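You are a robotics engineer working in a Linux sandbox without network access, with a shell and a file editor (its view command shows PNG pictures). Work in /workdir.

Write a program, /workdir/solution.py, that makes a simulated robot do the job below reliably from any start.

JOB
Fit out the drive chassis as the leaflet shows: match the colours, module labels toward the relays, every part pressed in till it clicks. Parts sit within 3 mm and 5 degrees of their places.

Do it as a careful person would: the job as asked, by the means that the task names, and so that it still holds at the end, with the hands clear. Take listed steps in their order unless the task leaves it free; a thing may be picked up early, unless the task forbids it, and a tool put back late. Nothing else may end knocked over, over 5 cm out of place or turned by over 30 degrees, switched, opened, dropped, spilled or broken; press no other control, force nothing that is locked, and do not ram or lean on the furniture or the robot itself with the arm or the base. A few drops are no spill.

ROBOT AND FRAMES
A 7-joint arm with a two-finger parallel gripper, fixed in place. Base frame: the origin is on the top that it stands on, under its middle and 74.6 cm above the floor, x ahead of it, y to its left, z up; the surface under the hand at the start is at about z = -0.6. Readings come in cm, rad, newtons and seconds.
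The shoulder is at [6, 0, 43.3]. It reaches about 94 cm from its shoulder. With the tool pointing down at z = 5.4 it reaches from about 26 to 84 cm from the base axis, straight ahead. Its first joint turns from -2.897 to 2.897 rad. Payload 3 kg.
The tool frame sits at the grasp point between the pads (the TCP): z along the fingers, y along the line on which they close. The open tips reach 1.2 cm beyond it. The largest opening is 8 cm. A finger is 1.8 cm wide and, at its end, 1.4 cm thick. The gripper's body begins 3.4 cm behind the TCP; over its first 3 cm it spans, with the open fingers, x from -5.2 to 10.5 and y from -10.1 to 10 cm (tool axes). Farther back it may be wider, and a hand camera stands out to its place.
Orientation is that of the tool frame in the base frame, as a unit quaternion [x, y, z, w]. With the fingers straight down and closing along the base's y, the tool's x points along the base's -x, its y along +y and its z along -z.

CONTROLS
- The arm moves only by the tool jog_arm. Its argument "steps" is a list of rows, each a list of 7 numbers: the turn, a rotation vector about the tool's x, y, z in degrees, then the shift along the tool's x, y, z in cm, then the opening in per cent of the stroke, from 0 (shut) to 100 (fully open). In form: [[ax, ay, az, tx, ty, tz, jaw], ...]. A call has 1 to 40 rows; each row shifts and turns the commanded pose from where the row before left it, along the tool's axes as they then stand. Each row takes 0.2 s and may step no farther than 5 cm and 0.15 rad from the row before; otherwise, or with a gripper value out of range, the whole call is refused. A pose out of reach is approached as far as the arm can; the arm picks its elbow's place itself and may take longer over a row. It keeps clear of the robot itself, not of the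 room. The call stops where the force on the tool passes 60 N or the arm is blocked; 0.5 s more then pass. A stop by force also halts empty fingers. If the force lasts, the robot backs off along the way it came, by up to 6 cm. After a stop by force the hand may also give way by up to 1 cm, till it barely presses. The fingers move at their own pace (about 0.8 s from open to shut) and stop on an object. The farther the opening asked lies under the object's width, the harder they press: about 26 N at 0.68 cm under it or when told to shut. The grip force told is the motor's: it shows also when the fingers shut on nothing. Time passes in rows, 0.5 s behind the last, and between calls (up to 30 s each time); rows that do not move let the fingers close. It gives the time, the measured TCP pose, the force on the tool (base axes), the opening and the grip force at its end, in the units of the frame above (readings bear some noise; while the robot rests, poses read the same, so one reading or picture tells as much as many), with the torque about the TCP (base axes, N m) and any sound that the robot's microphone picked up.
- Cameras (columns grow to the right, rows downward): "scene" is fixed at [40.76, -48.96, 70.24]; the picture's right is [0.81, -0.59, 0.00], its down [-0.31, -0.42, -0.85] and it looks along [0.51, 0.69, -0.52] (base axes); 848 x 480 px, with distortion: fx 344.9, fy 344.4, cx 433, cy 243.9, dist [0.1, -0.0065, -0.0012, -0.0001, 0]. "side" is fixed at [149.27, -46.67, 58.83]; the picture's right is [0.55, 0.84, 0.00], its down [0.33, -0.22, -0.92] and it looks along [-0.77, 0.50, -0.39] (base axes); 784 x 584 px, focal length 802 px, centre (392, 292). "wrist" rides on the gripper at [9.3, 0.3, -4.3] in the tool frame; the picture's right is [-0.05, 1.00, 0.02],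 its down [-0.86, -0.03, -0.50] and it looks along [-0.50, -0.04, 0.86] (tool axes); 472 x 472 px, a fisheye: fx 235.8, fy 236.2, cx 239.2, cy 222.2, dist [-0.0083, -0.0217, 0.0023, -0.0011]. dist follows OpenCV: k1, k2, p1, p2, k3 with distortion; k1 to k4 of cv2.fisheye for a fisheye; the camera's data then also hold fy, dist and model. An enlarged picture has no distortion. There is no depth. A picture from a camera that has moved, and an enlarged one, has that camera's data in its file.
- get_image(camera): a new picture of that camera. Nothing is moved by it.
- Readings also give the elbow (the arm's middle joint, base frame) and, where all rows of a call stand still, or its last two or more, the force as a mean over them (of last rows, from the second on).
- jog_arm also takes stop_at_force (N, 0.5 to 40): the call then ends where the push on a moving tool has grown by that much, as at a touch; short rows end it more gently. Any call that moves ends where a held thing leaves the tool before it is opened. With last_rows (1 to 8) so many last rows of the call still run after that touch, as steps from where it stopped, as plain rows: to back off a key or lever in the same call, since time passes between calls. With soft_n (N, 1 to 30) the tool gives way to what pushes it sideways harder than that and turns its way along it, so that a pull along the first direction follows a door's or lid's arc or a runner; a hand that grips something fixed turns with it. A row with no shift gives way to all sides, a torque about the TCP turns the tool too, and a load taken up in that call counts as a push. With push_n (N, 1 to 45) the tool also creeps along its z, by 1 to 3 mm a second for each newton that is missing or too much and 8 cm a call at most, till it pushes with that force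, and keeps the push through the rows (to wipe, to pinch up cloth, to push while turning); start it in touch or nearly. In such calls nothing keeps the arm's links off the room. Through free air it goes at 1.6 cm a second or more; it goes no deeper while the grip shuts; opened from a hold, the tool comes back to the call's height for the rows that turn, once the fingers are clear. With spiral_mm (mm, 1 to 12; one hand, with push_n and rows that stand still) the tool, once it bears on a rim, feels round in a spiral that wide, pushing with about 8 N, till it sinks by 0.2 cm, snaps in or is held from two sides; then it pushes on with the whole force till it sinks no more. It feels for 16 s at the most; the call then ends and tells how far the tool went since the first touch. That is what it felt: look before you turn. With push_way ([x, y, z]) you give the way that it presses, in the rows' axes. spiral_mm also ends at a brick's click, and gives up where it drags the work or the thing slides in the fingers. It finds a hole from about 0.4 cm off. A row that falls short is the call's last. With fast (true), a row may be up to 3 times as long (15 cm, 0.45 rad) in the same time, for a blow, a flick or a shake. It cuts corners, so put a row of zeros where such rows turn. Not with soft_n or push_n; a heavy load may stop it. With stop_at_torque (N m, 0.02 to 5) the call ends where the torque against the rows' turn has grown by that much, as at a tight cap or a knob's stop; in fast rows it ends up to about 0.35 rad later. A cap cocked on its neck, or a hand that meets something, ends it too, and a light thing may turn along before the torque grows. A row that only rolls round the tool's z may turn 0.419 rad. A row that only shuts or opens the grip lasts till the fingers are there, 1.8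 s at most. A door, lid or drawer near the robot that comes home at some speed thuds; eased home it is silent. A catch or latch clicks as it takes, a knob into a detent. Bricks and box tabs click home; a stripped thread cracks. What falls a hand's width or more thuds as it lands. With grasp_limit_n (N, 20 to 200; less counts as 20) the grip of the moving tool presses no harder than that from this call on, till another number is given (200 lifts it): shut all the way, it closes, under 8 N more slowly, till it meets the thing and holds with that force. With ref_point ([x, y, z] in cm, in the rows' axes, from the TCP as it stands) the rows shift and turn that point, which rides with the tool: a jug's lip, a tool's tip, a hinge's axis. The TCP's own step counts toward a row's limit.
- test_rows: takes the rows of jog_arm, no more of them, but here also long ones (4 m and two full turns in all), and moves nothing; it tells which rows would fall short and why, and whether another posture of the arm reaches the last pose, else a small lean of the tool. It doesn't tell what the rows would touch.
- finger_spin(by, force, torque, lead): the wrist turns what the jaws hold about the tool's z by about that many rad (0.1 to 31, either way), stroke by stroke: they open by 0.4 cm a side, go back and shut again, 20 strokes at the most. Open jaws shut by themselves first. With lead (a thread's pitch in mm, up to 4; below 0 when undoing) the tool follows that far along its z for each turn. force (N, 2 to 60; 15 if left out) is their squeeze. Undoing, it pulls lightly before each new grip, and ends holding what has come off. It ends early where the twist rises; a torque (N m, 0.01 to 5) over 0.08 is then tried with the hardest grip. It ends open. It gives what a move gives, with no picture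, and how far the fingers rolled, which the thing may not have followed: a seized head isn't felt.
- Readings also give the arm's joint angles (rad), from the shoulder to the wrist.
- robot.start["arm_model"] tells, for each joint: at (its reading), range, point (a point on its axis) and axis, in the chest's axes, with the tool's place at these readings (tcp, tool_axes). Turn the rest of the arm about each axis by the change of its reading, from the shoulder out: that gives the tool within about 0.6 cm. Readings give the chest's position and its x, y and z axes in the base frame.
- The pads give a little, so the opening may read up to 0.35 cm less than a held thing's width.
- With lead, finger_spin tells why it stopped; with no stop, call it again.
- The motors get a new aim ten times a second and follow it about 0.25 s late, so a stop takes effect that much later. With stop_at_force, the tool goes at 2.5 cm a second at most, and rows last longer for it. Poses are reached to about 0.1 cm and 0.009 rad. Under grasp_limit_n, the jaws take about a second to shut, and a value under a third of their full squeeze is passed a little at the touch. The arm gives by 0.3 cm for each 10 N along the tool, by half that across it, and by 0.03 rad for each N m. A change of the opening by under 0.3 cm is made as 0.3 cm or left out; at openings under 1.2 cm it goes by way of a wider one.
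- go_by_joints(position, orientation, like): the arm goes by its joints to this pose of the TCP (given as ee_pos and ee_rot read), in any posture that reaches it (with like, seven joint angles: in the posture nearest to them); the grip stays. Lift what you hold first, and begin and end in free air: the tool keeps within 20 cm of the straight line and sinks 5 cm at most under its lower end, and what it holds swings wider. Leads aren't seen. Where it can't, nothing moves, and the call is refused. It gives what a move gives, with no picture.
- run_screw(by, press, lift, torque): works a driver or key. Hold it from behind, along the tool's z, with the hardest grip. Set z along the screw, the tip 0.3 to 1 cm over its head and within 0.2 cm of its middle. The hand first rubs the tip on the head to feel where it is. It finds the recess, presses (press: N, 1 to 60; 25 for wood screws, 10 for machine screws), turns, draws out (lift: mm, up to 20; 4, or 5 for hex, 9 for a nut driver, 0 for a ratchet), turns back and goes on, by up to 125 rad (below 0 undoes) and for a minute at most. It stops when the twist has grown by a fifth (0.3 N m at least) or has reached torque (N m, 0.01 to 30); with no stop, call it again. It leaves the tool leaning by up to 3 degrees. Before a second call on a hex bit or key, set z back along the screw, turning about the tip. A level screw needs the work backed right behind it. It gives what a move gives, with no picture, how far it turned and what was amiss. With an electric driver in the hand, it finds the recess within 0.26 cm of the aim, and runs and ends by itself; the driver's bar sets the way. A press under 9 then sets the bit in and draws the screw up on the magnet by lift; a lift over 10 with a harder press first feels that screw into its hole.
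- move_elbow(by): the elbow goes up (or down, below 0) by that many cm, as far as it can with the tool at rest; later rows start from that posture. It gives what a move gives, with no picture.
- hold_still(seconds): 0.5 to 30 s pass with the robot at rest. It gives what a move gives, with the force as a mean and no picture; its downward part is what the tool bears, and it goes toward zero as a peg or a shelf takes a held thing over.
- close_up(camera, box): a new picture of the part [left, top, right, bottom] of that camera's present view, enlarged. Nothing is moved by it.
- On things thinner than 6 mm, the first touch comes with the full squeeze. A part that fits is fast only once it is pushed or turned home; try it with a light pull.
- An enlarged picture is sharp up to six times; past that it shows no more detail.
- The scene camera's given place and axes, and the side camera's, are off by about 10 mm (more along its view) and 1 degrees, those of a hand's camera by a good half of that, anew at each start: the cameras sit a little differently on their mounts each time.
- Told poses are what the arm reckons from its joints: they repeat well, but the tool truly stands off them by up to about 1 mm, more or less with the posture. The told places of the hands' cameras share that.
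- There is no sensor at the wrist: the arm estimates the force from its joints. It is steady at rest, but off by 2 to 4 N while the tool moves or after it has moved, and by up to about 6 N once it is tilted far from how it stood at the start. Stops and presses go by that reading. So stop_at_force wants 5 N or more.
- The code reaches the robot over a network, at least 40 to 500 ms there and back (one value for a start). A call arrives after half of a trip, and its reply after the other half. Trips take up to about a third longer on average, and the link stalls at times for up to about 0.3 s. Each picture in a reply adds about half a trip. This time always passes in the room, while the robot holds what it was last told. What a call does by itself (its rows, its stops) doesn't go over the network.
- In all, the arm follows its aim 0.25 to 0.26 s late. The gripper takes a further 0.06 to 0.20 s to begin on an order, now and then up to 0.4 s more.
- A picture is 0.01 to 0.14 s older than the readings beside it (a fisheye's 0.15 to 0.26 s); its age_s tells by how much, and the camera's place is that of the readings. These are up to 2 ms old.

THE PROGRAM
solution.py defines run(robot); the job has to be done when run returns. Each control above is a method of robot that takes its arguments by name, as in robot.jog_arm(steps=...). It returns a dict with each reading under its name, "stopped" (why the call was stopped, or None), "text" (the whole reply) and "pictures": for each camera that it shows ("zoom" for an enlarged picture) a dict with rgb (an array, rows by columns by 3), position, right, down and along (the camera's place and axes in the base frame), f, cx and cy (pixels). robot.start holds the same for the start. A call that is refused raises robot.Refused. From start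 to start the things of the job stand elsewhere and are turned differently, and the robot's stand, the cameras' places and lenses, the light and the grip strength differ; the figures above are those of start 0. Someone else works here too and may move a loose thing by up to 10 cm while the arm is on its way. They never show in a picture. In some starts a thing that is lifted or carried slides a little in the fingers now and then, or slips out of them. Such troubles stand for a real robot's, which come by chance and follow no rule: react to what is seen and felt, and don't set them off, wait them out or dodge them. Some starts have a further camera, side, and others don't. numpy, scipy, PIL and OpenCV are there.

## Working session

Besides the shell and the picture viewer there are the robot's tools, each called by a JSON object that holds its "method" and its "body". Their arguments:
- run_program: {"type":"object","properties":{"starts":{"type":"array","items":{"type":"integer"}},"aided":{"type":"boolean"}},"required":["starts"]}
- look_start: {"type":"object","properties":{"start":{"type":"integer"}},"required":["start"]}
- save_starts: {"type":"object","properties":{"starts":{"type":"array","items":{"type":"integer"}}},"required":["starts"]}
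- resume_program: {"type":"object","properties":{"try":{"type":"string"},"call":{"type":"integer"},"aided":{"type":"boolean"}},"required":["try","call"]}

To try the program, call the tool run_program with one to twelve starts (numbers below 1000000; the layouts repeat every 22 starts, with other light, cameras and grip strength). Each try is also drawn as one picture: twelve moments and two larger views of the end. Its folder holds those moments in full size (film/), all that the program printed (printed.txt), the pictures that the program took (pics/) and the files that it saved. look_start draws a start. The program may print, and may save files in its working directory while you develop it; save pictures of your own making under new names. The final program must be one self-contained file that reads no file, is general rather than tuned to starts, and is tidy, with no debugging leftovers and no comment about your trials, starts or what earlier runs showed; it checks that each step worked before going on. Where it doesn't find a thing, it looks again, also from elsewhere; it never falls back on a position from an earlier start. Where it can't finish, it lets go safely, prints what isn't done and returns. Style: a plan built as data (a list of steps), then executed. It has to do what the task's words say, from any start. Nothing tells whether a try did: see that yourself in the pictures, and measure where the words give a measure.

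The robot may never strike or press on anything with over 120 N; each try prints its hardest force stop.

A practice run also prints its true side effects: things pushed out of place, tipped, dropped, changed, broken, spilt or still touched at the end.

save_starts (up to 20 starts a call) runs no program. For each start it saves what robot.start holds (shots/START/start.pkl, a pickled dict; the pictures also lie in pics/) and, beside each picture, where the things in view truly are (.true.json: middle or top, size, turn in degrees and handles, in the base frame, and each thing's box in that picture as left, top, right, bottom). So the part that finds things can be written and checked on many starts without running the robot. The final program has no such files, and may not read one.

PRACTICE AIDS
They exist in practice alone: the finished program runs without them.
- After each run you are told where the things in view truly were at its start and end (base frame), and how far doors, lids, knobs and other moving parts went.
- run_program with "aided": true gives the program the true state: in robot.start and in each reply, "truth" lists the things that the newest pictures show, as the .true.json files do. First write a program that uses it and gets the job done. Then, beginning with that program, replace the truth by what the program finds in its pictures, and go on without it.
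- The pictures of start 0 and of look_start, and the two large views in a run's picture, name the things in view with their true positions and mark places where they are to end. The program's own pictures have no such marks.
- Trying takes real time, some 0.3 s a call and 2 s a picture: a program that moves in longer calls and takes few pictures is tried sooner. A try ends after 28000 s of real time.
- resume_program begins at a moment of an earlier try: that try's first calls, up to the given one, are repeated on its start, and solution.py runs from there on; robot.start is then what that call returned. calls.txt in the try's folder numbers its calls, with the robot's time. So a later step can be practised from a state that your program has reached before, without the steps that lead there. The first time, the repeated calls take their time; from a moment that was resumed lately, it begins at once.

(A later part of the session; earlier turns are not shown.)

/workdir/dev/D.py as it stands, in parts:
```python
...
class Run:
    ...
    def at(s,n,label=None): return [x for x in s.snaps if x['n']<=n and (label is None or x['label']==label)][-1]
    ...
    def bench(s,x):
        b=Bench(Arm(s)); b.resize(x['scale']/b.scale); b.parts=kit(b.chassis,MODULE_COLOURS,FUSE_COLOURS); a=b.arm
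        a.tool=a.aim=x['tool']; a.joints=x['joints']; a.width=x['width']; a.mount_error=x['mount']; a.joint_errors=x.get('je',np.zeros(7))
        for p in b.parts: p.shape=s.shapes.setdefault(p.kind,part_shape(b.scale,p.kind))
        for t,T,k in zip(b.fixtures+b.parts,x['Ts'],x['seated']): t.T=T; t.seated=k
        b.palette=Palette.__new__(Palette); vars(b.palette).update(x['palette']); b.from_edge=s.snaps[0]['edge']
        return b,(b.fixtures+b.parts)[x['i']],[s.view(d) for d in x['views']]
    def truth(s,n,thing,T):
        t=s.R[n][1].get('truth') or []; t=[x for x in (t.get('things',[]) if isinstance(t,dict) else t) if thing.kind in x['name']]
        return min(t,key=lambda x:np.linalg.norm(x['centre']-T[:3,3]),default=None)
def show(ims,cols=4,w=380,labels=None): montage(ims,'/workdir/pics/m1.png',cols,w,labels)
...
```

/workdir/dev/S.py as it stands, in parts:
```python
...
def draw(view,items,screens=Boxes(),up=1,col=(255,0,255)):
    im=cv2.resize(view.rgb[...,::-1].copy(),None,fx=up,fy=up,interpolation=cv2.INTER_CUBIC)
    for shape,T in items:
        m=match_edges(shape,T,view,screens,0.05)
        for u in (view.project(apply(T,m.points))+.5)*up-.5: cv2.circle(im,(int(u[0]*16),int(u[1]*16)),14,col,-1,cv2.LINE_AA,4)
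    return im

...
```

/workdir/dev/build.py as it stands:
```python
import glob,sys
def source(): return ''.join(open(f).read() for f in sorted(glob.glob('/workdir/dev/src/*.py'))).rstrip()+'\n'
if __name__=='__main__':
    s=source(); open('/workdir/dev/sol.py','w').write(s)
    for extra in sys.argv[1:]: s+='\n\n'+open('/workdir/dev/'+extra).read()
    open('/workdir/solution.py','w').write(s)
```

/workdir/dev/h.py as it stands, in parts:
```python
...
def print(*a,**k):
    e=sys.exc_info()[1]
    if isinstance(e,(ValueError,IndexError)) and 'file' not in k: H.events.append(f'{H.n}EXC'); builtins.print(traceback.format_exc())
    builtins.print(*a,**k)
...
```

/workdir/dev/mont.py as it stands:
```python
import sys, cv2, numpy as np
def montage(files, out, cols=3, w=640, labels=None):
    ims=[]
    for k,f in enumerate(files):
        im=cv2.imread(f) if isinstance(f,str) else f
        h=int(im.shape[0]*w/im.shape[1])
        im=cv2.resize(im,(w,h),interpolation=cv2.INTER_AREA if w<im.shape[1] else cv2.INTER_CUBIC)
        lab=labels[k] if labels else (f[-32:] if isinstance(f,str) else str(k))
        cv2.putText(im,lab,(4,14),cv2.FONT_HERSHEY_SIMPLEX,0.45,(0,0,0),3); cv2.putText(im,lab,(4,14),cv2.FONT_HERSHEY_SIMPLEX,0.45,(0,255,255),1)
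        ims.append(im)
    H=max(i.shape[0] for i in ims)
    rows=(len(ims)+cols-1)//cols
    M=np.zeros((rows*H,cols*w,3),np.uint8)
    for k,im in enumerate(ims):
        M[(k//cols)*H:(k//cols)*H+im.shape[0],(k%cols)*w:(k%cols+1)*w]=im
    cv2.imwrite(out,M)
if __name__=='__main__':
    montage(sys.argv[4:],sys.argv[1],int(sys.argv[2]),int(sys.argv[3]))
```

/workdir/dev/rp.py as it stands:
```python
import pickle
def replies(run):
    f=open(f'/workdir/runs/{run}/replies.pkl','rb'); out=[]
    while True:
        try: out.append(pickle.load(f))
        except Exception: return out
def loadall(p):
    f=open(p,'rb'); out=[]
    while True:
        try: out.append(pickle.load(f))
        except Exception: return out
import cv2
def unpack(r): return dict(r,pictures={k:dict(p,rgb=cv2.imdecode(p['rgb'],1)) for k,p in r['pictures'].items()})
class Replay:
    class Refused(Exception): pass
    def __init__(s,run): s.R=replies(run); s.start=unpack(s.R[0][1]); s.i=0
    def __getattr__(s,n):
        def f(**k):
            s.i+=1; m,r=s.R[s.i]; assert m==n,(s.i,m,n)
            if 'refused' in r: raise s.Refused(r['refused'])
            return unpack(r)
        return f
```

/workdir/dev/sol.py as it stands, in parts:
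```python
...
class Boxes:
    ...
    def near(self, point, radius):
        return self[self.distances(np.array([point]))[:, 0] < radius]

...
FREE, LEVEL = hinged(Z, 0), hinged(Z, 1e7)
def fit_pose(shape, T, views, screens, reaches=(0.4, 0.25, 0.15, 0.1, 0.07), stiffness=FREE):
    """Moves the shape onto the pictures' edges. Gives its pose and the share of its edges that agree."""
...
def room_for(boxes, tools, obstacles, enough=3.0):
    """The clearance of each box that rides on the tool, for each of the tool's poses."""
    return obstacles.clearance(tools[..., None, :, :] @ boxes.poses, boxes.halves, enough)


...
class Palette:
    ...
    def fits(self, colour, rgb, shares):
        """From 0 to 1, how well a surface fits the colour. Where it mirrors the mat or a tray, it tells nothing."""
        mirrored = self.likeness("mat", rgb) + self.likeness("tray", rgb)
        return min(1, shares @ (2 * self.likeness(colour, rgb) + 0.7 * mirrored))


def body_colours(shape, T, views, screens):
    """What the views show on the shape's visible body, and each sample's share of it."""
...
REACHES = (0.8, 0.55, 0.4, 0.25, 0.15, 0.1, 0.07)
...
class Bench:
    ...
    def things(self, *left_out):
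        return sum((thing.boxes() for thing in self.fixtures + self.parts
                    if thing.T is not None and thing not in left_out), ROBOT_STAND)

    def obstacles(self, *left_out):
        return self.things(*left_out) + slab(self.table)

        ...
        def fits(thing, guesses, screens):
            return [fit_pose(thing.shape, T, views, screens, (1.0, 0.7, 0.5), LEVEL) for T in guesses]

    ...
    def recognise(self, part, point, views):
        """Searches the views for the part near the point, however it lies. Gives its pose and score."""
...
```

{"method": "run_program", "body": {"starts": [176,177,178,179,180,181], "aided": true}}

```text
start 176: the program ran to its end; ended at 3522 s after 2079 calls; force stops 0; side effects: none; picture: runs/022_start176/film.png
truly, at the start (base frame, cm): drive chassis middle [50.7, 13.8, 1.6], turned 103.0 degrees; white power module middle [12.3, 35.5, 0.6], turned -45.0 degrees; orange drive module middle [31.2, 6.9, 0.6], turned 31.0 degrees; yellow drive module middle [34.8, 18.2, 0.6], turned 159.0 degrees; teal drive module middle [31.1, 39.4, 0.6], turned -100.0 degrees; white terminal plug middle [65.1, 0.9, 0.1], turned -105.0 degrees; orange terminal plug middle [79.7, 3.9, 1.8], turned -7.0 degrees; yellow terminal plug middle [64.1, 18.5, 0.1], turned -146.0 degrees; teal terminal plug middle [73.6, -1.4, 0.1], turned 140.0 degrees; plug-in relay middle [87.6, 13.8, 0.4], turned 105.0 degrees; plug-in relay middle [80.9, 11.1, 2.6], turned 171.0 degrees; plug-in relay middle [79.6, 29.2, 0.4], turned -130.0 degrees; red flat fuse middle [71.8, 29.7, -0.1], turned 170.0 degrees; blue flat fuse middle [67.9, 30.6, -0.1], turned -97.0 degrees; clock battery middle [82.5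, 21.2, 2.9], turned -165.0 degrees; chassis module board middle [23.0, 23.0, 0.3], turned -21.0 degrees
truly, at the end (base frame, cm): drive chassis middle [50.8, 13.8, 1.6], turned 103.0 degrees; white power module middle [49.3, 5.1, 4.0], turned 103.0 degrees; orange drive module middle [48.0, 10.3, 4.0], turned 103.0 degrees; yellow drive module middle [46.7, 15.6, 4.0], turned 103.0 degrees; teal drive module middle [45.5, 20.9, 4.0], turned 104.0 degrees; white terminal plug middle [48.1, 4.8, 7.5], turned -77.0 degrees; orange terminal plug middle [46.8, 10.1, 7.6], turned -77.0 degrees; yellow terminal plug middle [45.5, 15.3, 7.5], turned -77.0 degrees; teal terminal plug middle [44.3, 20.6, 7.5], turned 104.0 degrees; plug-in relay middle [56.3, 10.3, 3.0], turned -77.0 degrees; plug-in relay middle [55.5, 14.3, 3.1], turned -76.0 degrees; plug-in relay middle [57.3, 6.4, 3.0], turned 104.0 degrees; red flat fuse middle [54.6, 17.9, 2.6], turned -78.0 degrees; blue flat fuse middle [100.1, -2.1, 0.9], turned -19.0 degrees; clock battery middle [53.1, 23.9, 2.6], turned 68.0 degrees
2079 2935 ++++++++++++-+ 251:FORCED 475:FORCED 709:FORCED 910:FORCED 1160:FORCED 1311:FORCED 1469s 1663:FORCED 1832s 1888:o way to take it 1895:o way to take it 1902:o way to take it 1909:o way to take it 1916:o way to take it 1923:o way to take it 1930:o way to take it 1937:o way to take it 1944:o way to take it 1951:o way

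start 177: the program ran to its end; ended at 2283 s after 1455 calls; force stops 2, the hardest at 60 N; side effects: none; picture: runs/022_start177/film.png
truly, at the start (base frame, cm): drive chassis middle [56.5, 22.2, 1.7], turned 154.0 degrees; white power module middle [42.9, -14.4, 0.7], turned 137.0 degrees; orange drive module middle [70.2, 4.9, 2.4], turned -80.0 degrees; yellow drive module middle [67.0, -11.2, 3.5], turned 101.0 degrees; teal drive module middle [41.6, -5.1, 0.7], turned 115.0 degrees; white terminal plug middle [63.0, 52.1, 0.2], turned -141.0 degrees; orange terminal plug middle [55.4, 54.0, 1.9], turned 99.0 degrees; yellow terminal plug middle [49.8, 46.8, 1.9], turned -77.0 degrees; teal terminal plug middle [65.2, 45.0, 0.2], turned 129.0 degrees; plug-in relay middle [51.1, 41.2, 2.6], turned -77.0 degrees; plug-in relay middle [48.4, 52.4, 2.6], turned -77.0 degrees; plug-in relay middle [37.7, 32.7, 0.5], turned 178.0 degrees; red flat fuse middle [32.9, 55.1, -0.1], turned -48.0 degrees; blue flat fuse middle [42.1, 44.0, 2.0], turned -77.0 degrees; clock battery middle [38.0, 53.1, 3.0], turned -34.0 degrees; chassis module board middle [60.4, -8.4, 0.4], turned 101.0 degrees
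truly, at the end (base frame, cm): drive chassis middle [56.4, 22.2, 1.7], turned 154.0 degrees; white power module middle [62.2, 15.6, 4.1], turned 154.0 degrees; orange drive module middle [57.4, 17.9, 4.1], turned 154.0 degrees; yellow drive module middle [52.5, 20.2, 4.1], turned 154.0 degrees; teal drive module middle [47.7, 22.6, 4.1], turned 154.0 degrees; white terminal plug middle [61.6, 14.5, 7.6], turned -27.0 degrees; orange terminal plug middle [56.8, 16.8, 7.6], turned 154.0 degrees; yellow terminal plug middle [52.0, 19.1, 7.6], turned 154.0 degrees; teal terminal plug middle [47.2, 21.5, 7.6], turned -26.0 degrees; plug-in relay middle [59.0, 26.1, 3.1], turned 154.0 degrees; plug-in relay middle [62.6, 24.3, 3.1], turned -26.0 degrees; plug-in relay middle [66.2, 22.5, 3.1], turned -26.0 degrees; red flat fuse middle [55.7, 27.7, 2.7], turned 154.0 degrees; blue flat fuse middle [53.1, 28.9, 2.6], turned -27.0 degrees; clock battery middle [50.2, 30.3, 2.6], turned 22.0 degrees; chassis module board middle [60.5, -8.5, 0.4], turned 101.0 degrees
1455 2085 ++++++++++++++ 223:FORCED 359:FORCED 458:lie where it did 572:FORCED 759:FORCED 944:FORCED 1122:FORCED 1309:FORCED

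start 178: the program ran to its end; ended at 2766 s after 1660 calls; force stops 1, the hardest at 60 N; side effects: none; picture: runs/022_start178/film.png
truly, at the start (base frame, cm): drive chassis middle [36.3, 42.3, 1.7], turned 46.0 degrees; white power module middle [55.0, 4.7, 0.7], turned -170.0 degrees; orange drive module middle [63.2, 36.5, 0.7], turned -173.0 degrees; yellow drive module middle [69.2, 16.6, 0.7], turned -59.0 degrees; teal drive module middle [33.9, 19.1, 1.8], turned 38.0 degrees; white terminal plug middle [37.1, 69.8, 0.2], turned -64.0 degrees; orange terminal plug middle [32.0, 70.1, 0.2], turned 38.0 degrees; yellow terminal plug middle [19.4, 62.8, 2.0], turned 39.0 degrees; teal terminal plug middle [28.4, 74.0, 0.2], turned 129.0 degrees; plug-in relay middle [24.0, 66.5, 2.7], turned -140.0 degrees; plug-in relay middle [14.8, 59.0, 2.7], turned 39.0 degrees; plug-in relay middle [13.5, 47.8, 0.5], turned -78.0 degrees; red flat fuse middle [3.1, 61.9, -0.1], turned -50.0 degrees; blue flat fuse middle [25.6, 56.9, 2.0], turned 39.0 degrees; clock battery middle [17.6, 51.3, 3.1], turned -146.0 degrees; chassis module board middle [51.1, 23.3, 0.4], turned 128.0 degrees
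truly, at the end (base frame, cm): drive chassis middle [36.3, 42.3, 1.7], turned 46.0 degrees; white power module middle [27.9, 38.8, 4.2], turned 46.0 degrees; orange drive module middle [31.8, 42.8, 4.2], turned 45.0 degrees; yellow drive module middle [35.7, 46.8, 4.2], turned 46.0 degrees; teal drive module middle [39.6, 50.8, 4.2], turned 46.0 degrees; white terminal plug middle [27.0, 39.7, 7.8], turned 46.0 degrees; orange terminal plug middle [30.9, 43.7, 7.8], turned 45.0 degrees; yellow terminal plug middle [34.7, 47.7, 7.9], turned 46.0 degrees; teal terminal plug middle [38.6, 51.7, 7.9], turned 46.0 degrees; plug-in relay middle [33.5, 32.6, 3.2], turned -134.0 degrees; plug-in relay middle [39.3, 38.5, 3.2], turned 46.0 degrees; plug-in relay middle [36.4, 35.6, 3.2], turned 46.0 degrees; red flat fuse middle [41.9, 41.2, 2.8], turned -134.0 degrees; blue flat fuse middle [44.0, 43.4, 2.7], turned 46.0 degrees; clock battery middle [46.4, 45.8, 2.7], turned -162.0 degrees
1660 2347 ++++++++++++++ 210:FORCED 424:FORCED 603:FORCED 827:FORCED 1020:FORCED 1229:FORCED 1436:FORCED

start 179: the program ran to its end; ended at 2308 s after 1460 calls; force stops 0; side effects: none; picture: runs/022_start179/film.png
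truly, at the start (base frame, cm): drive chassis middle [34.3, 43.7, 1.3], turned 133.0 degrees; white power module middle [50.5, 28.0, 3.1], turned 137.0 degrees; orange drive module middle [48.4, 14.0, 3.1], turned 137.0 degrees; yellow drive module middle [55.2, 40.9, 0.4], turned -33.0 degrees; teal drive module middle [42.6, 19.4, 3.1], turned 137.0 degrees; white terminal plug middle [33.9, 61.4, -0.1], turned 42.0 degrees; orange terminal plug middle [29.1, 65.0, -0.1], turned -56.0 degrees; yellow terminal plug middle [16.8, 59.9, 1.6], turned 137.0 degrees; teal terminal plug middle [25.8, 60.6, 1.6], turned -47.0 degrees; plug-in relay middle [20.6, 55.7, 2.3], turned -47.0 degrees; plug-in relay middle [6.8, 66.5, 0.2], turned 21.0 degrees; plug-in relay middle [13.1, 42.3, 0.4], turned 172.0 degrees; red flat fuse middle [9.5, 43.4, -0.4], turned -72.0 degrees; blue flat fuse middle [-1.3, 58.2, -0.4], turned 55.0 degrees; clock battery middle [8.4, 59.6, 2.7], turned 54.0 degrees; chassis module board middle [49.5, 21.0, 0.1], turned 137.0 degrees
truly, at the end (base frame, cm): drive chassis middle [34.3, 43.7, 1.3], turned 133.0 degrees; white power module middle [37.2, 35.6, 3.7], turned 133.0 degrees; orange drive module middle [33.7, 39.5, 3.7], turned 133.0 degrees; yellow drive module middle [30.1, 43.4, 3.7], turned 133.0 degrees; teal drive module middle [26.5, 47.2, 3.7], turned 133.0 degrees; white terminal plug middle [36.3, 34.8, 7.2], turned 132.0 degrees; orange terminal plug middle [32.8, 38.7, 7.2], turned 133.0 degrees; yellow terminal plug middle [29.2, 42.5, 7.2], turned 132.0 degrees; teal terminal plug middle [25.6, 46.4, 7.2], turned -47.0 degrees; plug-in relay middle [43.5, 40.6, 2.8], turned -47.0 degrees; plug-in relay middle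 [40.8, 43.5, 2.8], turned -47.0 degrees; plug-in relay middle [38.1, 46.4, 2.8], turned 133.0 degrees; red flat fuse middle [35.6, 49.1, 2.3], turned 133.0 degrees; blue flat fuse middle [33.7, 51.1, 2.3], turned -47.0 degrees; clock battery middle [31.5, 53.5, 2.3], turned 66.0 degrees
1460 2077 ++++++++++++++ 264:FORCED 401:FORCED 543:FORCED 809:FORCED 967:FORCED 1176:FORCED 1324:FORCED

start 180: the program ran to its end; ended at 4567 s after 3654 calls; force stops 0; side effects: none; picture: runs/022_start180/film.png
truly, at the start (base frame, cm): drive chassis middle [52.6, 19.7, 1.3], turned 111.0 degrees; white power module middle [44.6, -22.7, 0.3], turned -80.0 degrees; orange drive module middle [57.7, -18.2, 0.3], turned -109.0 degrees; yellow drive module middle [69.8, 3.8, 0.3], turned -125.0 degrees; teal drive module middle [39.4, 4.9, 0.9], turned 120.0 degrees; white terminal plug middle [54.9, 36.4, -0.2], turned -92.0 degrees; orange terminal plug middle [60.6, 49.4, -0.2], turned -122.0 degrees; yellow terminal plug middle [49.0, 32.9, -0.2], turned 4.0 degrees; teal terminal plug middle [58.8, 44.5, -0.2], turned -166.0 degrees; plug-in relay middle [46.9, 40.4, 2.2], turned -79.0 degrees; plug-in relay middle [40.5, 56.7, 0.1], turned -149.0 degrees; plug-in relay middle [38.3, 32.6, 0.1], turned 177.0 degrees; red flat fuse middle [28.7, 51.0, -0.5], turned 30.0 degrees; blue flat fuse middle [31.1, 40.1, -0.5], turned -74.0 degrees; clock battery middle [38.6, 51.1, 2.6], turned 118.0 degrees; drive chassis leaflet middle [22.9, 15.5, 12.3], turned 101.0 degrees
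truly, at the end (base frame, cm): drive chassis middle [52.6, 19.7, 1.3], turned 111.0 degrees; white power module middle [52.2, 11.0, 3.7], turned 111.0 degrees; orange drive module middle [50.4, 16.0, 3.7], turned 111.0 degrees; yellow drive module middle [48.4, 21.0, 3.7], turned 110.0 degrees; teal drive module middle [40.0, 4.4, 0.9], turned 121.0 degrees; white terminal plug middle [51.1, 10.5, 7.2], turned 110.0 degrees; orange terminal plug middle [49.2, 15.6, 7.2], turned -69.0 degrees; yellow terminal plug middle [47.3, 20.6, 7.2], turned 110.0 degrees; teal terminal plug middle [58.8, 44.5, -0.2], turned -166.0 degrees; plug-in relay middle [57.2, 20.8, 2.7], turned 111.0 degrees; plug-in relay middle [58.6, 17.0, 2.7], turned -69.0 degrees; plug-in relay middle [60.0, 13.3, 2.7], turned 111.0 degrees; red flat fuse middle [55.9, 24.2, 2.2], turned 110.0 degrees; blue flat fuse middle [54.9, 26.9, 2.2], turned -70.0 degrees; clock battery middle [53.7, 30.0, 2.2], turned 48.0 degrees
3654 3958 +++-+++-++++++ 385:it wasn't found 545:it wasn't found 706:it wasn't found 865:it wasn't found 882:FORCED 983:FORCED 1173:FORCED 1431:it wasn't found 1592:it wasn't found 1751:it wasn't found 1912:it wasn't found 1924s 1993:rs met something 2011:rs met something 2030:rs met something 2049:rs met something 2071:rs

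start 181: the program ran to its end; ended at 3170 s after 1886 calls; force stops 0; side effects: none; picture: runs/022_start181/film.png
truly, at the start (base frame, cm): drive chassis middle [57.1, 26.4, 1.7], turned 22.0 degrees; white power module middle [36.1, -11.8, 0.7], turned -48.0 degrees; orange drive module middle [73.7, 8.3, 0.7], turned 96.0 degrees; yellow drive module middle [63.8, -4.1, 3.6], turned 102.0 degrees; teal drive module middle [49.4, -17.0, 0.7], turned -140.0 degrees; white terminal plug middle [60.0, 59.8, 0.2], turned -136.0 degrees; orange terminal plug middle [63.5, 52.2, 0.2], turned 71.0 degrees; yellow terminal plug middle [48.7, 47.4, 1.9], turned -78.0 degrees; teal terminal plug middle [67.2, 48.0, 0.2], turned -105.0 degrees; plug-in relay middle [49.9, 41.5, 2.7], turned -73.0 degrees; plug-in relay middle [47.5, 53.2, 2.7], turned -78.0 degrees; plug-in relay middle [41.7, 39.8, 2.7], turned -78.0 degrees; red flat fuse middle [30.4, 44.9, -0.1], turned 177.0 degrees; blue flat fuse middle [40.7, 44.7, 2.0], turned -78.0 degrees; clock battery middle [39.7, 50.7, 3.0], turned 23.0 degrees; chassis module board middle [56.9, -1.3, 0.4], turned 102.0 degrees
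truly, at the end (base frame, cm): drive chassis middle [57.1, 26.4, 1.7], turned 22.0 degrees; white power module middle [48.1, 26.6, 4.2], turned 22.0 degrees; orange drive module middle [53.2, 28.7, 4.2], turned 22.0 degrees; yellow drive module middle [58.3, 30.8, 4.2], turned 22.0 degrees; teal drive module middle [63.5, 33.0, 4.2], turned 22.0 degrees; white terminal plug middle [47.6, 27.8, 7.8], turned 22.0 degrees; orange terminal plug middle [52.7, 29.9, 7.8], turned 22.0 degrees; yellow terminal plug middle [57.8, 32.1, 7.8], turned -158.0 degrees; teal terminal plug middle [63.0, 34.2, 7.8], turned 22.0 degrees; plug-in relay middle [54.5, 20.2, 3.2], turned 23.0 degrees; plug-in relay middle [50.7, 18.6, 3.2], turned 23.0 degrees; plug-in relay middle [58.4, 21.8, 3.2], turned 23.0 degrees; red flat fuse middle [61.9, 23.3, 2.7], turned -158.0 degrees; blue flat fuse middle [64.7, 24.4, 2.7], turned 23.0 degrees; clock battery middle [67.8, 25.7, 2.7], turned 136.0 degrees
1886 2771 ++++++++++++++ 208:FORCED 283s 497:FORCED 686:FORCED 917:FORCED 1059s 1119:FORCED 1184:lie where it did 1256s 1309s 1505s 1671:FORCED
```

```bash
cd /workdir/dev && cp -r src src_022; W=150 ./lg 022_start176 1795 1890 | head -90; echo; grep -n "INSPECT teal module\|FIXTURES" ../runs/022_start180/log.txt | head -30 | cut -c1-200
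```

```text
[1795] truth red flat fuse (54.5, 17.9, 11.0) -77.0 2
[1795] . go_ 0 [54.58 17.81 13.02] F [ 1. 1. -0.] w 1.07 28 
[1796] truth red flat fuse (54.5, 17.8, 11.1) -77.0 2
[1796] . hol 0 [54.61 17.79 13.04] F [ 1. 2. -1.] w 1.07 28 
[1797] measure 0.93 d[-0.06 -0.01 -0.03] r[ 0.7 -0.1 -0.6] [54.53 17.73 11.05] up[-0.02 -0. 1. ]
[1798] refit chassis 0.76 d[-0.02 -0. 0.02] r[-0. -0. -0.]
[1799] truth red flat fuse (54.5, 17.8, 5.0) -77.0 1
[1799] . jog 13 15 [54.66 17.79 6.94] F [1. 0. 1.] w 1.07 27 
[1800] measure 0.94 d[-0.03 -0.01 0.01] r[ 0.3 -0.1 -0.3] [54.55 17.71 4.94] up[-0.01 -0.01 1. ]
[1801] refit chassis 0.73 d[0. 0.01 0.02] r[-0. -0. -0.]
[1802] truth red flat fuse (54.6, 17.9, 4.3) -78.0 1
[1802] . jog 4 [54.69 17.91 6.25] F [2. 1. 0.] w 1.07 28 
[1803] truth red flat fuse (54.6, 17.9, 4.1) -78.0 1
[1803] . jog 2 [54.69 17.88 6.04] F [2. 1. 0.] w 1.07 27 
[1804] truth plug-in relay (57.3, 6.4, 3.0) 104.0 0
[1804] truth red flat fuse (54.6, 17.9, 3.3) -78.0 0
[1804] . jog 17 7 [54.71 17.83 5.27] F [2. 0. 2.] w 1.07 28 stopped in row 10: touch
[1805] truth red flat fuse (54.6, 17.9, 3.3) -78.0 1
[1805] . jog 1 [54.72 17.83 5.25] F [-1. -1. 9.] w 1.07 28 
[1806] truth red flat fuse (54.6, 17.9, 3.1) -78.0 1
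[1806] . jog 1 [54.68 17.83 5.09] F [-0. -1. 9.] w 1.07 27 
[1807] truth red flat fuse (54.6, 17.9, 3.0) -78.0 1
[1807] . jog 1 [54.69 17.84 5.03] F [-0. -1. 14.] w 1.07 28 
[1808] . jog 1 [54.69 17.85 4.93] F [-1. -1. 18.] w 1.07 27 
[1809] truth red flat fuse (54.6, 17.9, 2.7) -78.0 1
[1809] . jog 1 [54.69 17.87 4.66] F [-0. -1. 13.] w 1.07 28 heard: snap
[1810] truth red flat fuse (54.6, 17.9, 2.6) -78.0 0
[1810] . jog 1 [54.71 17.84 4.56] F [-1. -2. 17.] w 1.07 27 
[1811] . jog 2 [54.73 17.85 4.55] F [-1. -1. 5.] w 1.07 28 
[1811] push True True peak 17.5 left -0.01
[1812] . jog 1 [54.62 17.83 4.33] F [3. 1. 0.] w 1.89 0 
[1812] let go at [54.64 17.76 2.55] up[-0. 0. 1.] in holder [-0.01 -0.06 -0.01] click True
[1813] . jog 6 [54.66 17.82 6.3 ] F [ 1. -1. -1.] w 1.89 0 
[1814] . jog 4 [54.66 17.82 10.76] F [1. 0. 0.] w 1.89 0 
[1815] CHECK red fuse True 0.95
[1815] PLAN blue fuse y+47/-37 o1.6 w2.91>slot:11 tcp[1.05 0. 1.38] to[75.56 20.16 1.95] 2605
[1816] . jog 1 [54.63 17.81 10.74] F [1. 1. 0.] w 4.47 0 
[1817] . go_ 0 [54.66 17.78 17.04] F [ 2. -0. -0.] w 4.47 0 
[1818] . go_ 0 [59.35 6.55 15.37] F [ 2. 1. -0.] w 4.47 0 
[1819] . go_ 0 [60.98 -3.86 15.25] F [ 0. 1. -2.] w 4.47 0 
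[1820] . go_ 0 [ 60.82 -13.58 17.05] F [ 0. 1. -2.] w 4.47 0 
[1821] . go_ 0 [ 60.83 -13.63 11.07] F [ 2. 2. -1.] w 4.47 0 
[1822] . hol 0 [ 60.82 -13.61 11.08] F [ 2. 2. -1.] w 4.47 0 
[1823] sight 0.97 d[-0.04 -0.03 0.03] r[ 0. 0. -0.2]
[1824] . jog 17 12 [ 60.7 -13.57 2.65] F [1. 2. 0.] w 4.47 0 
[1825] sight 0.97 d[-0. 0.02 -0.06] r[0. 0. 0.1]
[1826] . jog 2 [ 60.72 -13.56 2.29] F [ 2. 1. -1.] w 4.47 0 
[1827] . jog 6 8 [ 60.77 -13.58 1.05] F [ 0. 2. -1.] w 4.47 0 
[1828] . jog 1 [ 60.79 -13.57 1.06] F [ 0. 1. -1.] w 2.81 24 
[1829] truth blue flat fuse (60.1, -12.4, 1.8) 120.0 85
[1829] . jog 6 [ 60.77 -13.58 3.01] F [ 0. 2. -2.] w 2.81 24 
[1830] truth blue flat fuse (60.0, -12.4, 9.9) 119.0 85
[1830] . jog 7 [ 60.69 -13.6 11.08] F [ 0. 3. -2.] w 2.81 24 
[1831] truth blue flat fuse (60.0, -12.4, 17.1) 119.0 85
[1831] . go_ 0 [ 60.68 -13.57 18.35] F [ 0. 1. -2.] w 2.81 24 
[1832] truth blue flat fuse (95.8, -0.7, 0.9) -169.0 60
[1832] . go_ 0 [69.51 -2.95 18.31] F [1. 1. 0.] w 1.64 0 heard: thud, thud stopped: the held thing left the tool
[1832] SETBACK the held thing left the tool; the commanded pose is now the measured one
blue fuse: the held thing left the tool; the commanded pose is now the measured one
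[1833] truth blue flat fuse (100.1, -2.1, 0.9) -19.0 180
[1833] . hol 0 [69.5 -2.99 18.3 ] F [2. 1. 0.] w 0.0 48 
[1834] . jog 1 [69.5 -2.99 18.3 ] F [1. 1. 0.] w 0.0 48 
[1834] let go at [69.44 -3. 16.58] up[ 0.65 -0. 0.76] in holder [-27.36 -10.02 14.47] click True
[1835] . go_ 0 [73.83 -6.97 12.66] F [ 1. 2. -2.] w 0.0 48 
[1836] . hol 0 [73.85 -6.96 12.69] F [ 1. 2. -2.] w 0.0 48 
[1838] . go_ 0 [75.66 2.5 12.3 ] F [0. 1. 1.] w 0.0 48 
[1839] . hol 0 [75.66 2.47 12.29] F [0. 1. 1.] w 0.0 48 
[1840] INSPECT blue fuse [69.44 -3. 0.32] 0.03 None
[1841] . go_ 0 [57.18 -8.44 44.32] F [ 3. 1. -1.] w 0.0 47 
[1842] . hol 0 [57.2 -8.42 44.3 ] F [ 3. 1. -1.] w 0.0 48 
[1846] . go_ 0 [53.94 19.95 44.3 ] F [ 2. 1. -1.] w 0.0 47 
[1847] . hol 0 [53.94 19.93 44.29] F [ 2. 1. -1.] w 0.0 48 
[1851] . go_ 0 [36.03 42.36 44.36] F [2. 1. 1.] w 0.0 48 
[1852] . hol 0 [36.08 42.32 44.36] F [2. 1. 1.] w 0.0 48 
[1856] . go_ 0 [ 9.21 51.8 44.3 ] F [ 3. -0. 0.] w 0.0 48 
[1857] . hol 0 [ 9.21 51.8 44.31] F [3. 0. 0.] w 0.0 48 
[1861] . go_ 0 [13.85 53.69 42.13] F [2. 1. 0.] w 0.0 48 
[1862] . go_ 0 [18.08 53.6 41.92] F [0. 1. 0.] w 0.0 48 
[1863] . go_ 0 [21.15 51.16 43.54] F [ 2. 2. -1.] w 0.0 48 
[1864] . hol 0 [21.15 51.17 43.52] F [ 2. 2. -1.] w 0.0 48 
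[1868] . go_ 0 [44.71 36.71 43.47] F [0. 0. 0.] w 0.0 48 
[1869] . hol 0 [44.71 36.72 43.48] F [0. 0. 0.] w 0.0 48 
[1873] . go_ 0 [57.85 12.4 43.44] F [-0. 1. 1.] w 0.0 48 
[1874] . hol 0 [57.83 12.47 43.44] F [-0. 1. 1.] w 0.0 48 
[1878] . go_ 0 [ 57.17 -15.16 43.42] F [2. 1. 1.] w 0.0 48 
[1879] . hol 0 [ 57.16 -15.16 43.49] F [1. 1. 1.] w 0.0 48 
[1883] . go_ 0 [87.8 0.37 11.59] F [ 2. -0. 0.] w 0.0 48 
[1884] . hol 0 [87.8 0.39 11.59] F [ 2. -1. 0.] w 0.0 48 
[1886] . go_ 0 [90.29 -8.63 11.64] F [2. 0. 0.] w 0.0 48 
[1887] . hol 0 [90.28 -8.63 11.62] F [2. 0. 0.] w 0.0 48 

62:[75] FIXTURES 0.96 -0.97 [ 0.37  0.09  0.31  0.06 -0.27] ['[32.33 17.35 -0.97] ', '[52.6  19.73 -0.97] ', '[54.32 -4.28 -0.97] ', '[44.35 45.73 -0.97] '] 111
79:[95] INSPECT teal module [39.5   6.    0.47] 0.96 [39.45  4.95  0.93] up[ 0.97 -0.   -0.22]
188:[217] INSPECT teal module [40.16  4.6   0.94] 0.66 None
196:[227] INSPECT teal module [39.4   4.94  0.92] 0.68 None
224:[281] INSPECT teal module [40.    5.    0.47] 0.68 None
229:[287] INSPECT teal module [50.5  27.5   0.47] 0.13 None
234:[293] INSPECT teal module [31.5  42.5   0.47] 0.0 None
239:[299] INSPECT teal module [37.5  54.5   0.47] 0.04 None
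244:[305] INSPECT teal module [54.   57.    0.47] 0.09 None
264:[342] INSPECT teal module [40.    5.    0.47] 0.67 None
269:[348] INSPECT teal module [58.   42.    2.87] 0.22 None
274:[354] INSPECT teal module [31.5  42.5   2.87] 0.11 None
279:[360] INSPECT teal module [31.   52.    0.47] 0.07 None
284:[366] INSPECT teal module [37.5  54.5   0.47] 0.07 None
289:[372] INSPECT teal module [ 66.   -11.5    2.87] 0.12 None
295:[379] INSPECT teal module [31.   47.5   0.47] 0.08 None
300:[385] INSPECT teal module [ 44.5  -16.     0.47] 0.09 None
332:[441] INSPECT teal module [40.    5.    0.47] 0.68 None
337:[447] INSPECT teal module [50.5  27.5   0.47] 0.16 None
342:[453] INSPECT teal module [37.   53.    2.87] 0.02 None
347:[459] INSPECT teal module [31.5  42.5   0.47] 0.04 None
352:[465] INSPECT teal module [54.   57.    0.47] 0.02 None
372:[502] INSPECT teal module [40.    5.    0.47] 0.67 None
377:[508] INSPECT teal module [57.5  42.    2.87] 0.16 None
382:[514] INSPECT teal module [37.   53.    2.87] 0.08 None
387:[520] INSPECT teal module [31.   52.5   0.47] 0.06 None
392:[526] INSPECT teal module [31.   47.    0.47] 0.08 None
397:[532] INSPECT teal module [31.5  43.    2.87] 0.11 None
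402:[538] INSPECT teal module [ 67.   -12.     0.47] 0.06 None
408:[545] INSPECT teal module [32.5  37.5   2.87] 0.11 None
```

View /workdir/runs/022_start180/film.png

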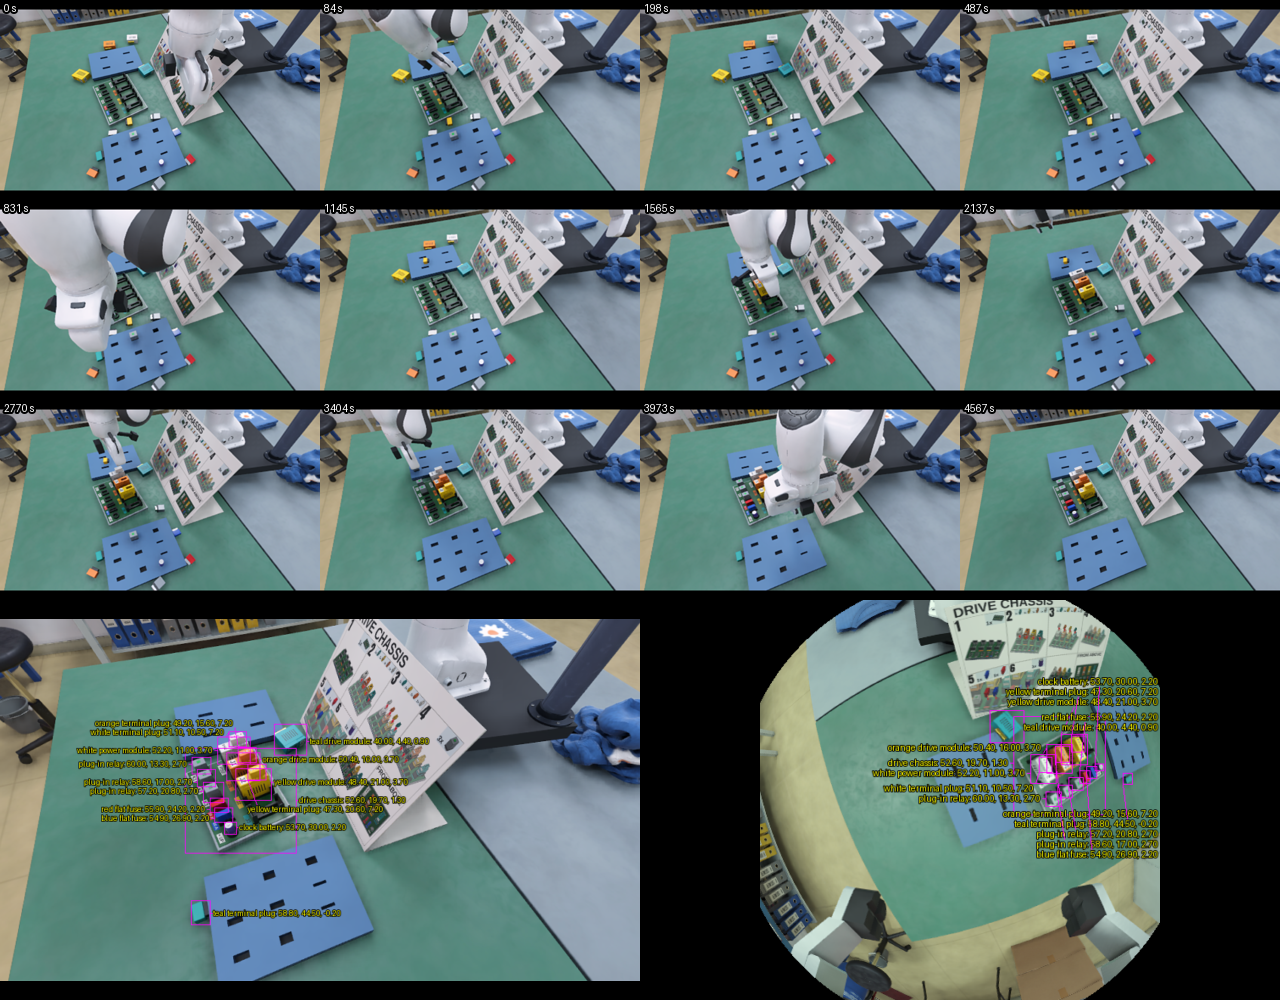

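```bash
cd /workdir/dev && export OMP_NUM_THREADS=1 OPENBLAS_NUM_THREADS=1; W=150 ./lg 022_start180 185 228 | head -70; cat > t23.py <<'E'
from D import *
r=Run('022_start180'); ims=[]
for n in (95,217,281):
    x=r.at(n,'inspect'); b,p,views=r.bench(x)
    T,sc=b.recognise(p,np.array([40,4.6,.9]),views)
    scr=b.things(p).near(T[:3,3],30)
    T2,a=fit_pose(p.shape,T,views,scr,REACHES[3:],FREE)
    col=b.palette.fits('teal',*body_colours(p.shape,T,views,scr))
    fixed=b.obstacles(p,*(o for o in b.parts if not o.seated)); sunk=-room_for(p.shape.solids[:1],T,fixed.near(T[:3,3],6)).min()
    print(n,p.name,T[:3,3],T[2,:3],sc,a,col,sunk,r.truth(n-1,p,T))
    ims+=[draw(v,[(p.shape,T)]) for v in views]
show(ims)
E
grep -n "def draw" -A12 S.py; python3 t23.py
```

```text
[185] . go_ 0 [45.81 30.2 15.4 ] F [-1. 2. 1.] w 7.99 0 
[186] . hol 0 [45.81 30.24 15.43] F [-1. 2. 1.] w 7.99 0 
[187] INSPECT relay K3 [47.5 40.5 2.03] 0.96 [46.92 40.43 2.21] up[-0.02 0. 1. ]
[188] . go_ 0 [47.15 37.07 17.19] F [ 0. -1. 0.] w 7.99 0 
[189] . hol 0 [47.15 37.07 17.18] F [ 0. -1. 0.] w 7.99 0 
[191] . go_ 0 [52.77 27.29 13.51] F [ 2. -0. 0.] w 7.99 0 
[192] . hol 0 [52.76 27.3 13.51] F [ 2. -0. 0.] w 7.99 0 
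[193] INSPECT white plug [54.5 36.5 0.13] 0.9 [54.92 36.36 -0.17] up[ 1. -0.01 -0. ]
[193] DRAG teal module 6.0 ('[39.02 4.95 3.65] up[ 0.34 0. -0.94]', array([ 4.6 , -3.86, 0. ]))
[194] . jog 1 [52.84 27.16 13.53] F [ 1. 2. -0.] w 0.0 29 
[195] . go_ 0 [47.59 14.49 11.54] F [1. 2. 1.] w 0.0 29 
[196] . go_ 0 [39.11 4.89 10.69] F [-0. 2. -0.] w 0.0 30 
[197] . hol 0 [39.1 4.9 10.68] F [-0. 2. -0.] w 0.0 30 
[198] sight 0.98 d[-0.04 -0.02 -0.02] r[-0. 0. 0.]
[199] . jog 11 12 [38.98 4.93 5.41] F [-0. 1. 1.] w 0.0 30 
[200] sight 0.96 d[-0.01 0.01 0. ] r[-0. 0. -0.1]
[201] . jog 1 [39.02 4.93 5.11] F [ 1. -0. 0.] w 0.0 29 
[202] . jog 19 7 [39. 4.93 3.93] F [1. 2. 0.] w 0.0 30 stopped in row 13: touch
[203] . jog 2 30.0 [39. 4.94 3.88] F [-5. 1. 22.] w 0.0 30 
[204] truth teal drive module (39.7, 4.8, 1.0) 101.0 100
[204] truth chassis module board (54.6, -4.4, 0.0) 101.0 0
[204] . jog 3 30.0 [39.58 4.7 3.97] F [-13. 10. 29.] w 0.0 29 
[205] truth teal drive module (40.0, 4.4, 0.9) 121.0 103
[205] truth chassis module board (55.0, -4.7, 0.0) 102.0 0
[205] . jog 3 30.0 [39.84 4.55 3.95] F [0. 2. 0.] w 0.0 29 stopped in row 3: touch
[206] . jog 6 [39.72 4.55 6.03] F [-0. -0. -2.] w 0.0 29 
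[207] . jog 5 [39.68 4.54 11.03] F [ 0. 1. -2.] w 0.0 30 
[208] . go_ 0 [47.47 6.09 17.95] F [-1. 0. -1.] w 0.0 30 
[209] . hol 0 [47.51 6.07 17.96] F [-1. 0. -1.] w 0.0 30 
[211] . go_ 0 [39.85 15.76 11.5 ] F [ 0. -2. -0.] w 0.0 30 
[212] . hol 0 [39.88 15.74 11.52] F [ 0. -2. -0.] w 0.0 30 
[214] . go_ 0 [44.77 11.13 12.45] F [-1. 1. -1.] w 0.0 30 
[215] . go_ 0 [48.71 6.22 14.38] F [ 0. 0. -1.] w 0.0 30 
[216] . hol 0 [48.71 6.17 14.36] F [ 0. 1. -0.] w 0.0 29 
[217] INSPECT teal module [40.16 4.6 0.94] 0.66 None
[218] . go_ 0 [42.29 9.62 15.1 ] F [ 1. 2. -1.] w 0.0 30 
[219] . hol 0 [42.29 9.62 15.09] F [ 1. 3. -1.] w 0.0 29 
[221] . go_ 0 [47.81 6.47 14.32] F [ 1. -0. -1.] w 0.0 29 
[222] . hol 0 [47.82 6.48 14.33] F [ 1. 0. -1.] w 0.0 29 
[224] . go_ 0 [44.01 11.43 12.36] F [1. 1. 0.] w 0.0 30 
[225] . go_ 0 [39.03 16.13 11.38] F [ 0. 1. -1.] w 0.0 30 
[226] . hol 0 [39.06 16.12 11.4 ] F [ 0. 1. -1.] w 0.0 30 
[227] INSPECT teal module [39.4 4.94 0.92] 0.68 None
[228] . go_ 0 [56.74 -8.49 46.16] F [ 0. 1. -1.] w 0.0 29 
7:def draw(view,items,screens=Boxes(),up=1,col=(255,0,255)):
8-    im=cv2.resize(view.rgb[...,::-1].copy(),None,fx=up,fy=up,interpolation=cv2.INTER_CUBIC)
9-    for shape,T in items:
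10-        m=match_edges(shape,T,view,screens,0.05)
11-        for u in (view.project(apply(T,m.points))+.5)*up-.5: cv2.circle(im,(int(u[0]*16),int(u[1]*16)),14,col,-1,cv2.LINE_AA,4)
12-    return im
13-
14-def load_views(recs):
15-    vs=[]
16-    for d in recs:
17-        v=View.__new__(View); v.__dict__.update(d)
18-        if v.rgb.ndim<3: v.rgb=cv2.imdecode(v.rgb,1)
19-        h=hand_boxes(d['width']).moved(d['tool']); v.hand=Boxes(h.poses[:7],h.halves[:7]).grown(0.1); vs.append(v)
95 teal module [39.451  4.955  0.939] [ 0.975 -0.001 -0.222] 0.9615956967962033 0.9601564166992975 1 -0.001802438359229252 {'name': 'teal drive module', 'centre': [39.4, 4.9, 0.9], 'size': [2.5, 6.1, 6.0], 'yaw': 120.0, 'tilt': 103, 'foot_top_z': [-0.9, 2.8]}
217 teal module [39.53   5.179  0.709] [-0.977  0.     0.212] 0.6534104584257788 0.6572447880371025 1 -0.00790206202698851 {'name': 'teal drive module', 'centre': [40.0, 4.4, 0.9], 'size': [2.5, 6.1, 6.0], 'yaw': 121.0, 'tilt': 103, 'foot_top_z': [-0.9, 2.8]}
281 teal module [39.516  5.169  0.683] [-0.977 -0.001  0.215] 0.6546652364307559 0.658463101067999 1 0.02586852575362153 {'name': 'teal drive module', 'centre': [40.0, 4.4, 0.9], 'size': [2.5, 6.1, 6.0], 'yaw': 121.0, 'tilt': 103, 'foot_top_z': [-0.9, 2.8]}
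```

```bash
cd /workdir/dev && export OMP_NUM_THREADS=1 OPENBLAS_NUM_THREADS=1; cat a19.py; cat a7.py; ls ../runs | tr '\n' ' '; df -h /workdir | tail -1
```

```text
# slips: where the hand was, where the part was found again
import re,sys,glob,numpy as np
np.set_printoptions(precision=0,suppress=True,linewidth=200)
for r in sorted(sum((glob.glob(f'/workdir/runs/{p}_start*') for p in sys.argv[1:]),[])):
    L=open(r+'/log.txt').read().split('\n'); plan=''; prev=None
    T={int(l.split()[0]):float(l.split()[1]) for l in open(r+'/calls.txt') if l[0].isdigit()}
    takes=0; slips=0
    for i,l in enumerate(L):
        if ' PLAN ' in l and 'NONE' not in l: plan=l.split('PLAN ')[1]; takes+=1; t0=None
        m=re.match(r'\[(\d+)\] +\. (\w+) .*?\[(.*?)\]',l)
        if not m: continue
        n=int(m[1]); p=np.array(m[3].split(),float)
        if re.search(r'jog \d+ 8 \[',l): t0=T.get(n+1); path=0
        if prev is not None and plan and t0: path+=np.linalg.norm(p-prev[1])
        if 'left the tool' in l:
            slips+=1; name=re.match(r'(.*?) [xyz][+-]',plan)[1]
            f=next((re.search(r'\] [\d.]+ \[(.*?)\] up',k) for k in L[i:] if 'INSPECT '+name in k and 'None' not in k),None)
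            e=np.array(f[1].split(),float) if f else p*np.nan
            a,b=prev[1][:2],p[:2]; u=np.clip((e[:2]-a)@(b-a)/((b-a)@(b-a)+1e-6),0,1)
            print(r[-12:].replace('_start',':'),n,name.split()[-1][:4],re.search(r'[xyz][+-]\d+/[+-]\d+',plan)[0],m[2],'t%.0f+%.1f'%(T[prev[0]]-t0,T[n]-T[prev[0]]),'z%.0f'%p[2],'len%.0f'%np.linalg.norm(b-a),'off%.0f'%np.linalg.norm(a+u*(b-a)-e[:2]),'r%.0f'%np.hypot(e[0]-6,e[1]))
        prev=n,p
# where lost parts landed, relative to the hand
import sys,re,glob,pickle,numpy as np
from scipy.spatial.transform import Rotation as Ro
np.set_printoptions(precision=1,suppress=True,linewidth=200)
for f in sorted(glob.glob('sets/*.pkl')):
    nm=f[5:-4]
    if nm[:3]<sys.argv[1]: continue
    L=open(f'/workdir/runs/{nm}/log.txt').read().split('\n')
    if not any('left the tool' in l for l in L): continue
    R=pickle.load(open(f,'rb'))[0]
    for i,l in enumerate(L):
        if 'PLAN' in l: plan=l.split('PLAN ')[1]
        m=re.match(r'\[(\d+)\] +\. (\w+)',l)
        if m and 'left the tool' in l and int(m[1])<len(R):
            n=int(m[1]); kind=[k for k in('module','plug','relay','fuse','battery') if k in plan][0]; col=plan.split()[0] if kind in('module','plug','fuse') else kind
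            rep=R[n][1]; pr=[r for _,r in R[:n] if 'ee_pos' in r][-1]
            tr=[(int(re.match(r'\[(\d+)',x)[1]),np.array(eval(re.search(r'\(.*?\)',x)[0]))) for x in L[max(0,i-4):i+14] if 'truth' in x and col in x and (kind in x.replace('plug-in',''))]
            tr=[t for k,t in tr if n<=k<=n+3]
            if not tr: print(nm,n,plan[:30],'?'); continue
            p=np.array(rep['ee_pos']); A=Ro.from_quat(rep['ee_rot']).as_matrix(); d=tr[-1]-p; d0=tr[0]-p
            y=A[:,1]*(1,1,0); y/=np.linalg.norm(y); x=np.cross(y,[0,0,-1]); B=np.array([x,y])
            mv=p-pr['ee_pos']; tilt=np.degrees(np.arctan2(A[:,2]@x,-A[2,2]))
            rot=np.degrees((Ro.from_quat(rep['ee_rot'])*Ro.from_quat(pr['ee_rot']).inv()).magnitude())
            print(nm[1:3]+':'+nm[-3:],n,kind[:3],re.search(r'[xyz][+-]\d+/[+-]\d+',plan)[0],re.search(r'tcp\[.*?\]',plan)[0].replace('  ',' '),m[2],'g%.0f'%pr['finger_force'],'z%.0f'%p[2],'tilt%+.0f'%tilt,'mv',B@mv,'rot%.0f'%rot,'first',B@d0,'end',B@d,'FLOOR' if tr[-1][2]<-9 else '')
002_start1 004_start0 005_start1 006_start1 007_start1 007_start5 008_start110 008_start111 009_start110 009_start112 010_start111 010_start113 010_start114 010_start115 010_start116 010_start117 010_start118 010_start119 010_start122 010_start125 010_start129 010_start131 011_start116 011_start119 012_start119 013_start119 014_start110 014_start119 014_start131 015_start111 015_start116 015_start117 015_start119 016_start132 016_start134 016_start135 016_start136 016_start137 016_start140 016_start142 016_start144 016_start146 016_start147 016_start151 016_start153 017_start135 017_start142 017_start143 017_start144 017_start145 017_start146 017_start148 017_start149 017_start150 017_start151 017_start152 017_start153 018_start143 018_start144 018_start145 018_start149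 018_start151 018_start153 018_start154 018_start155 018_start159 018_start160 018_start161 018_start163 019_start151 020_start164 020_start165 020_start166 020_start167 020_start168 020_start169 020_start170 020_start171 020_start172 020_start173 020_start174 020_start175 021_start173 022_start176 022_start177 022_start178 022_start179 022_start180 022_start181 /dev/vda        252G   14G   68G  17% /
```

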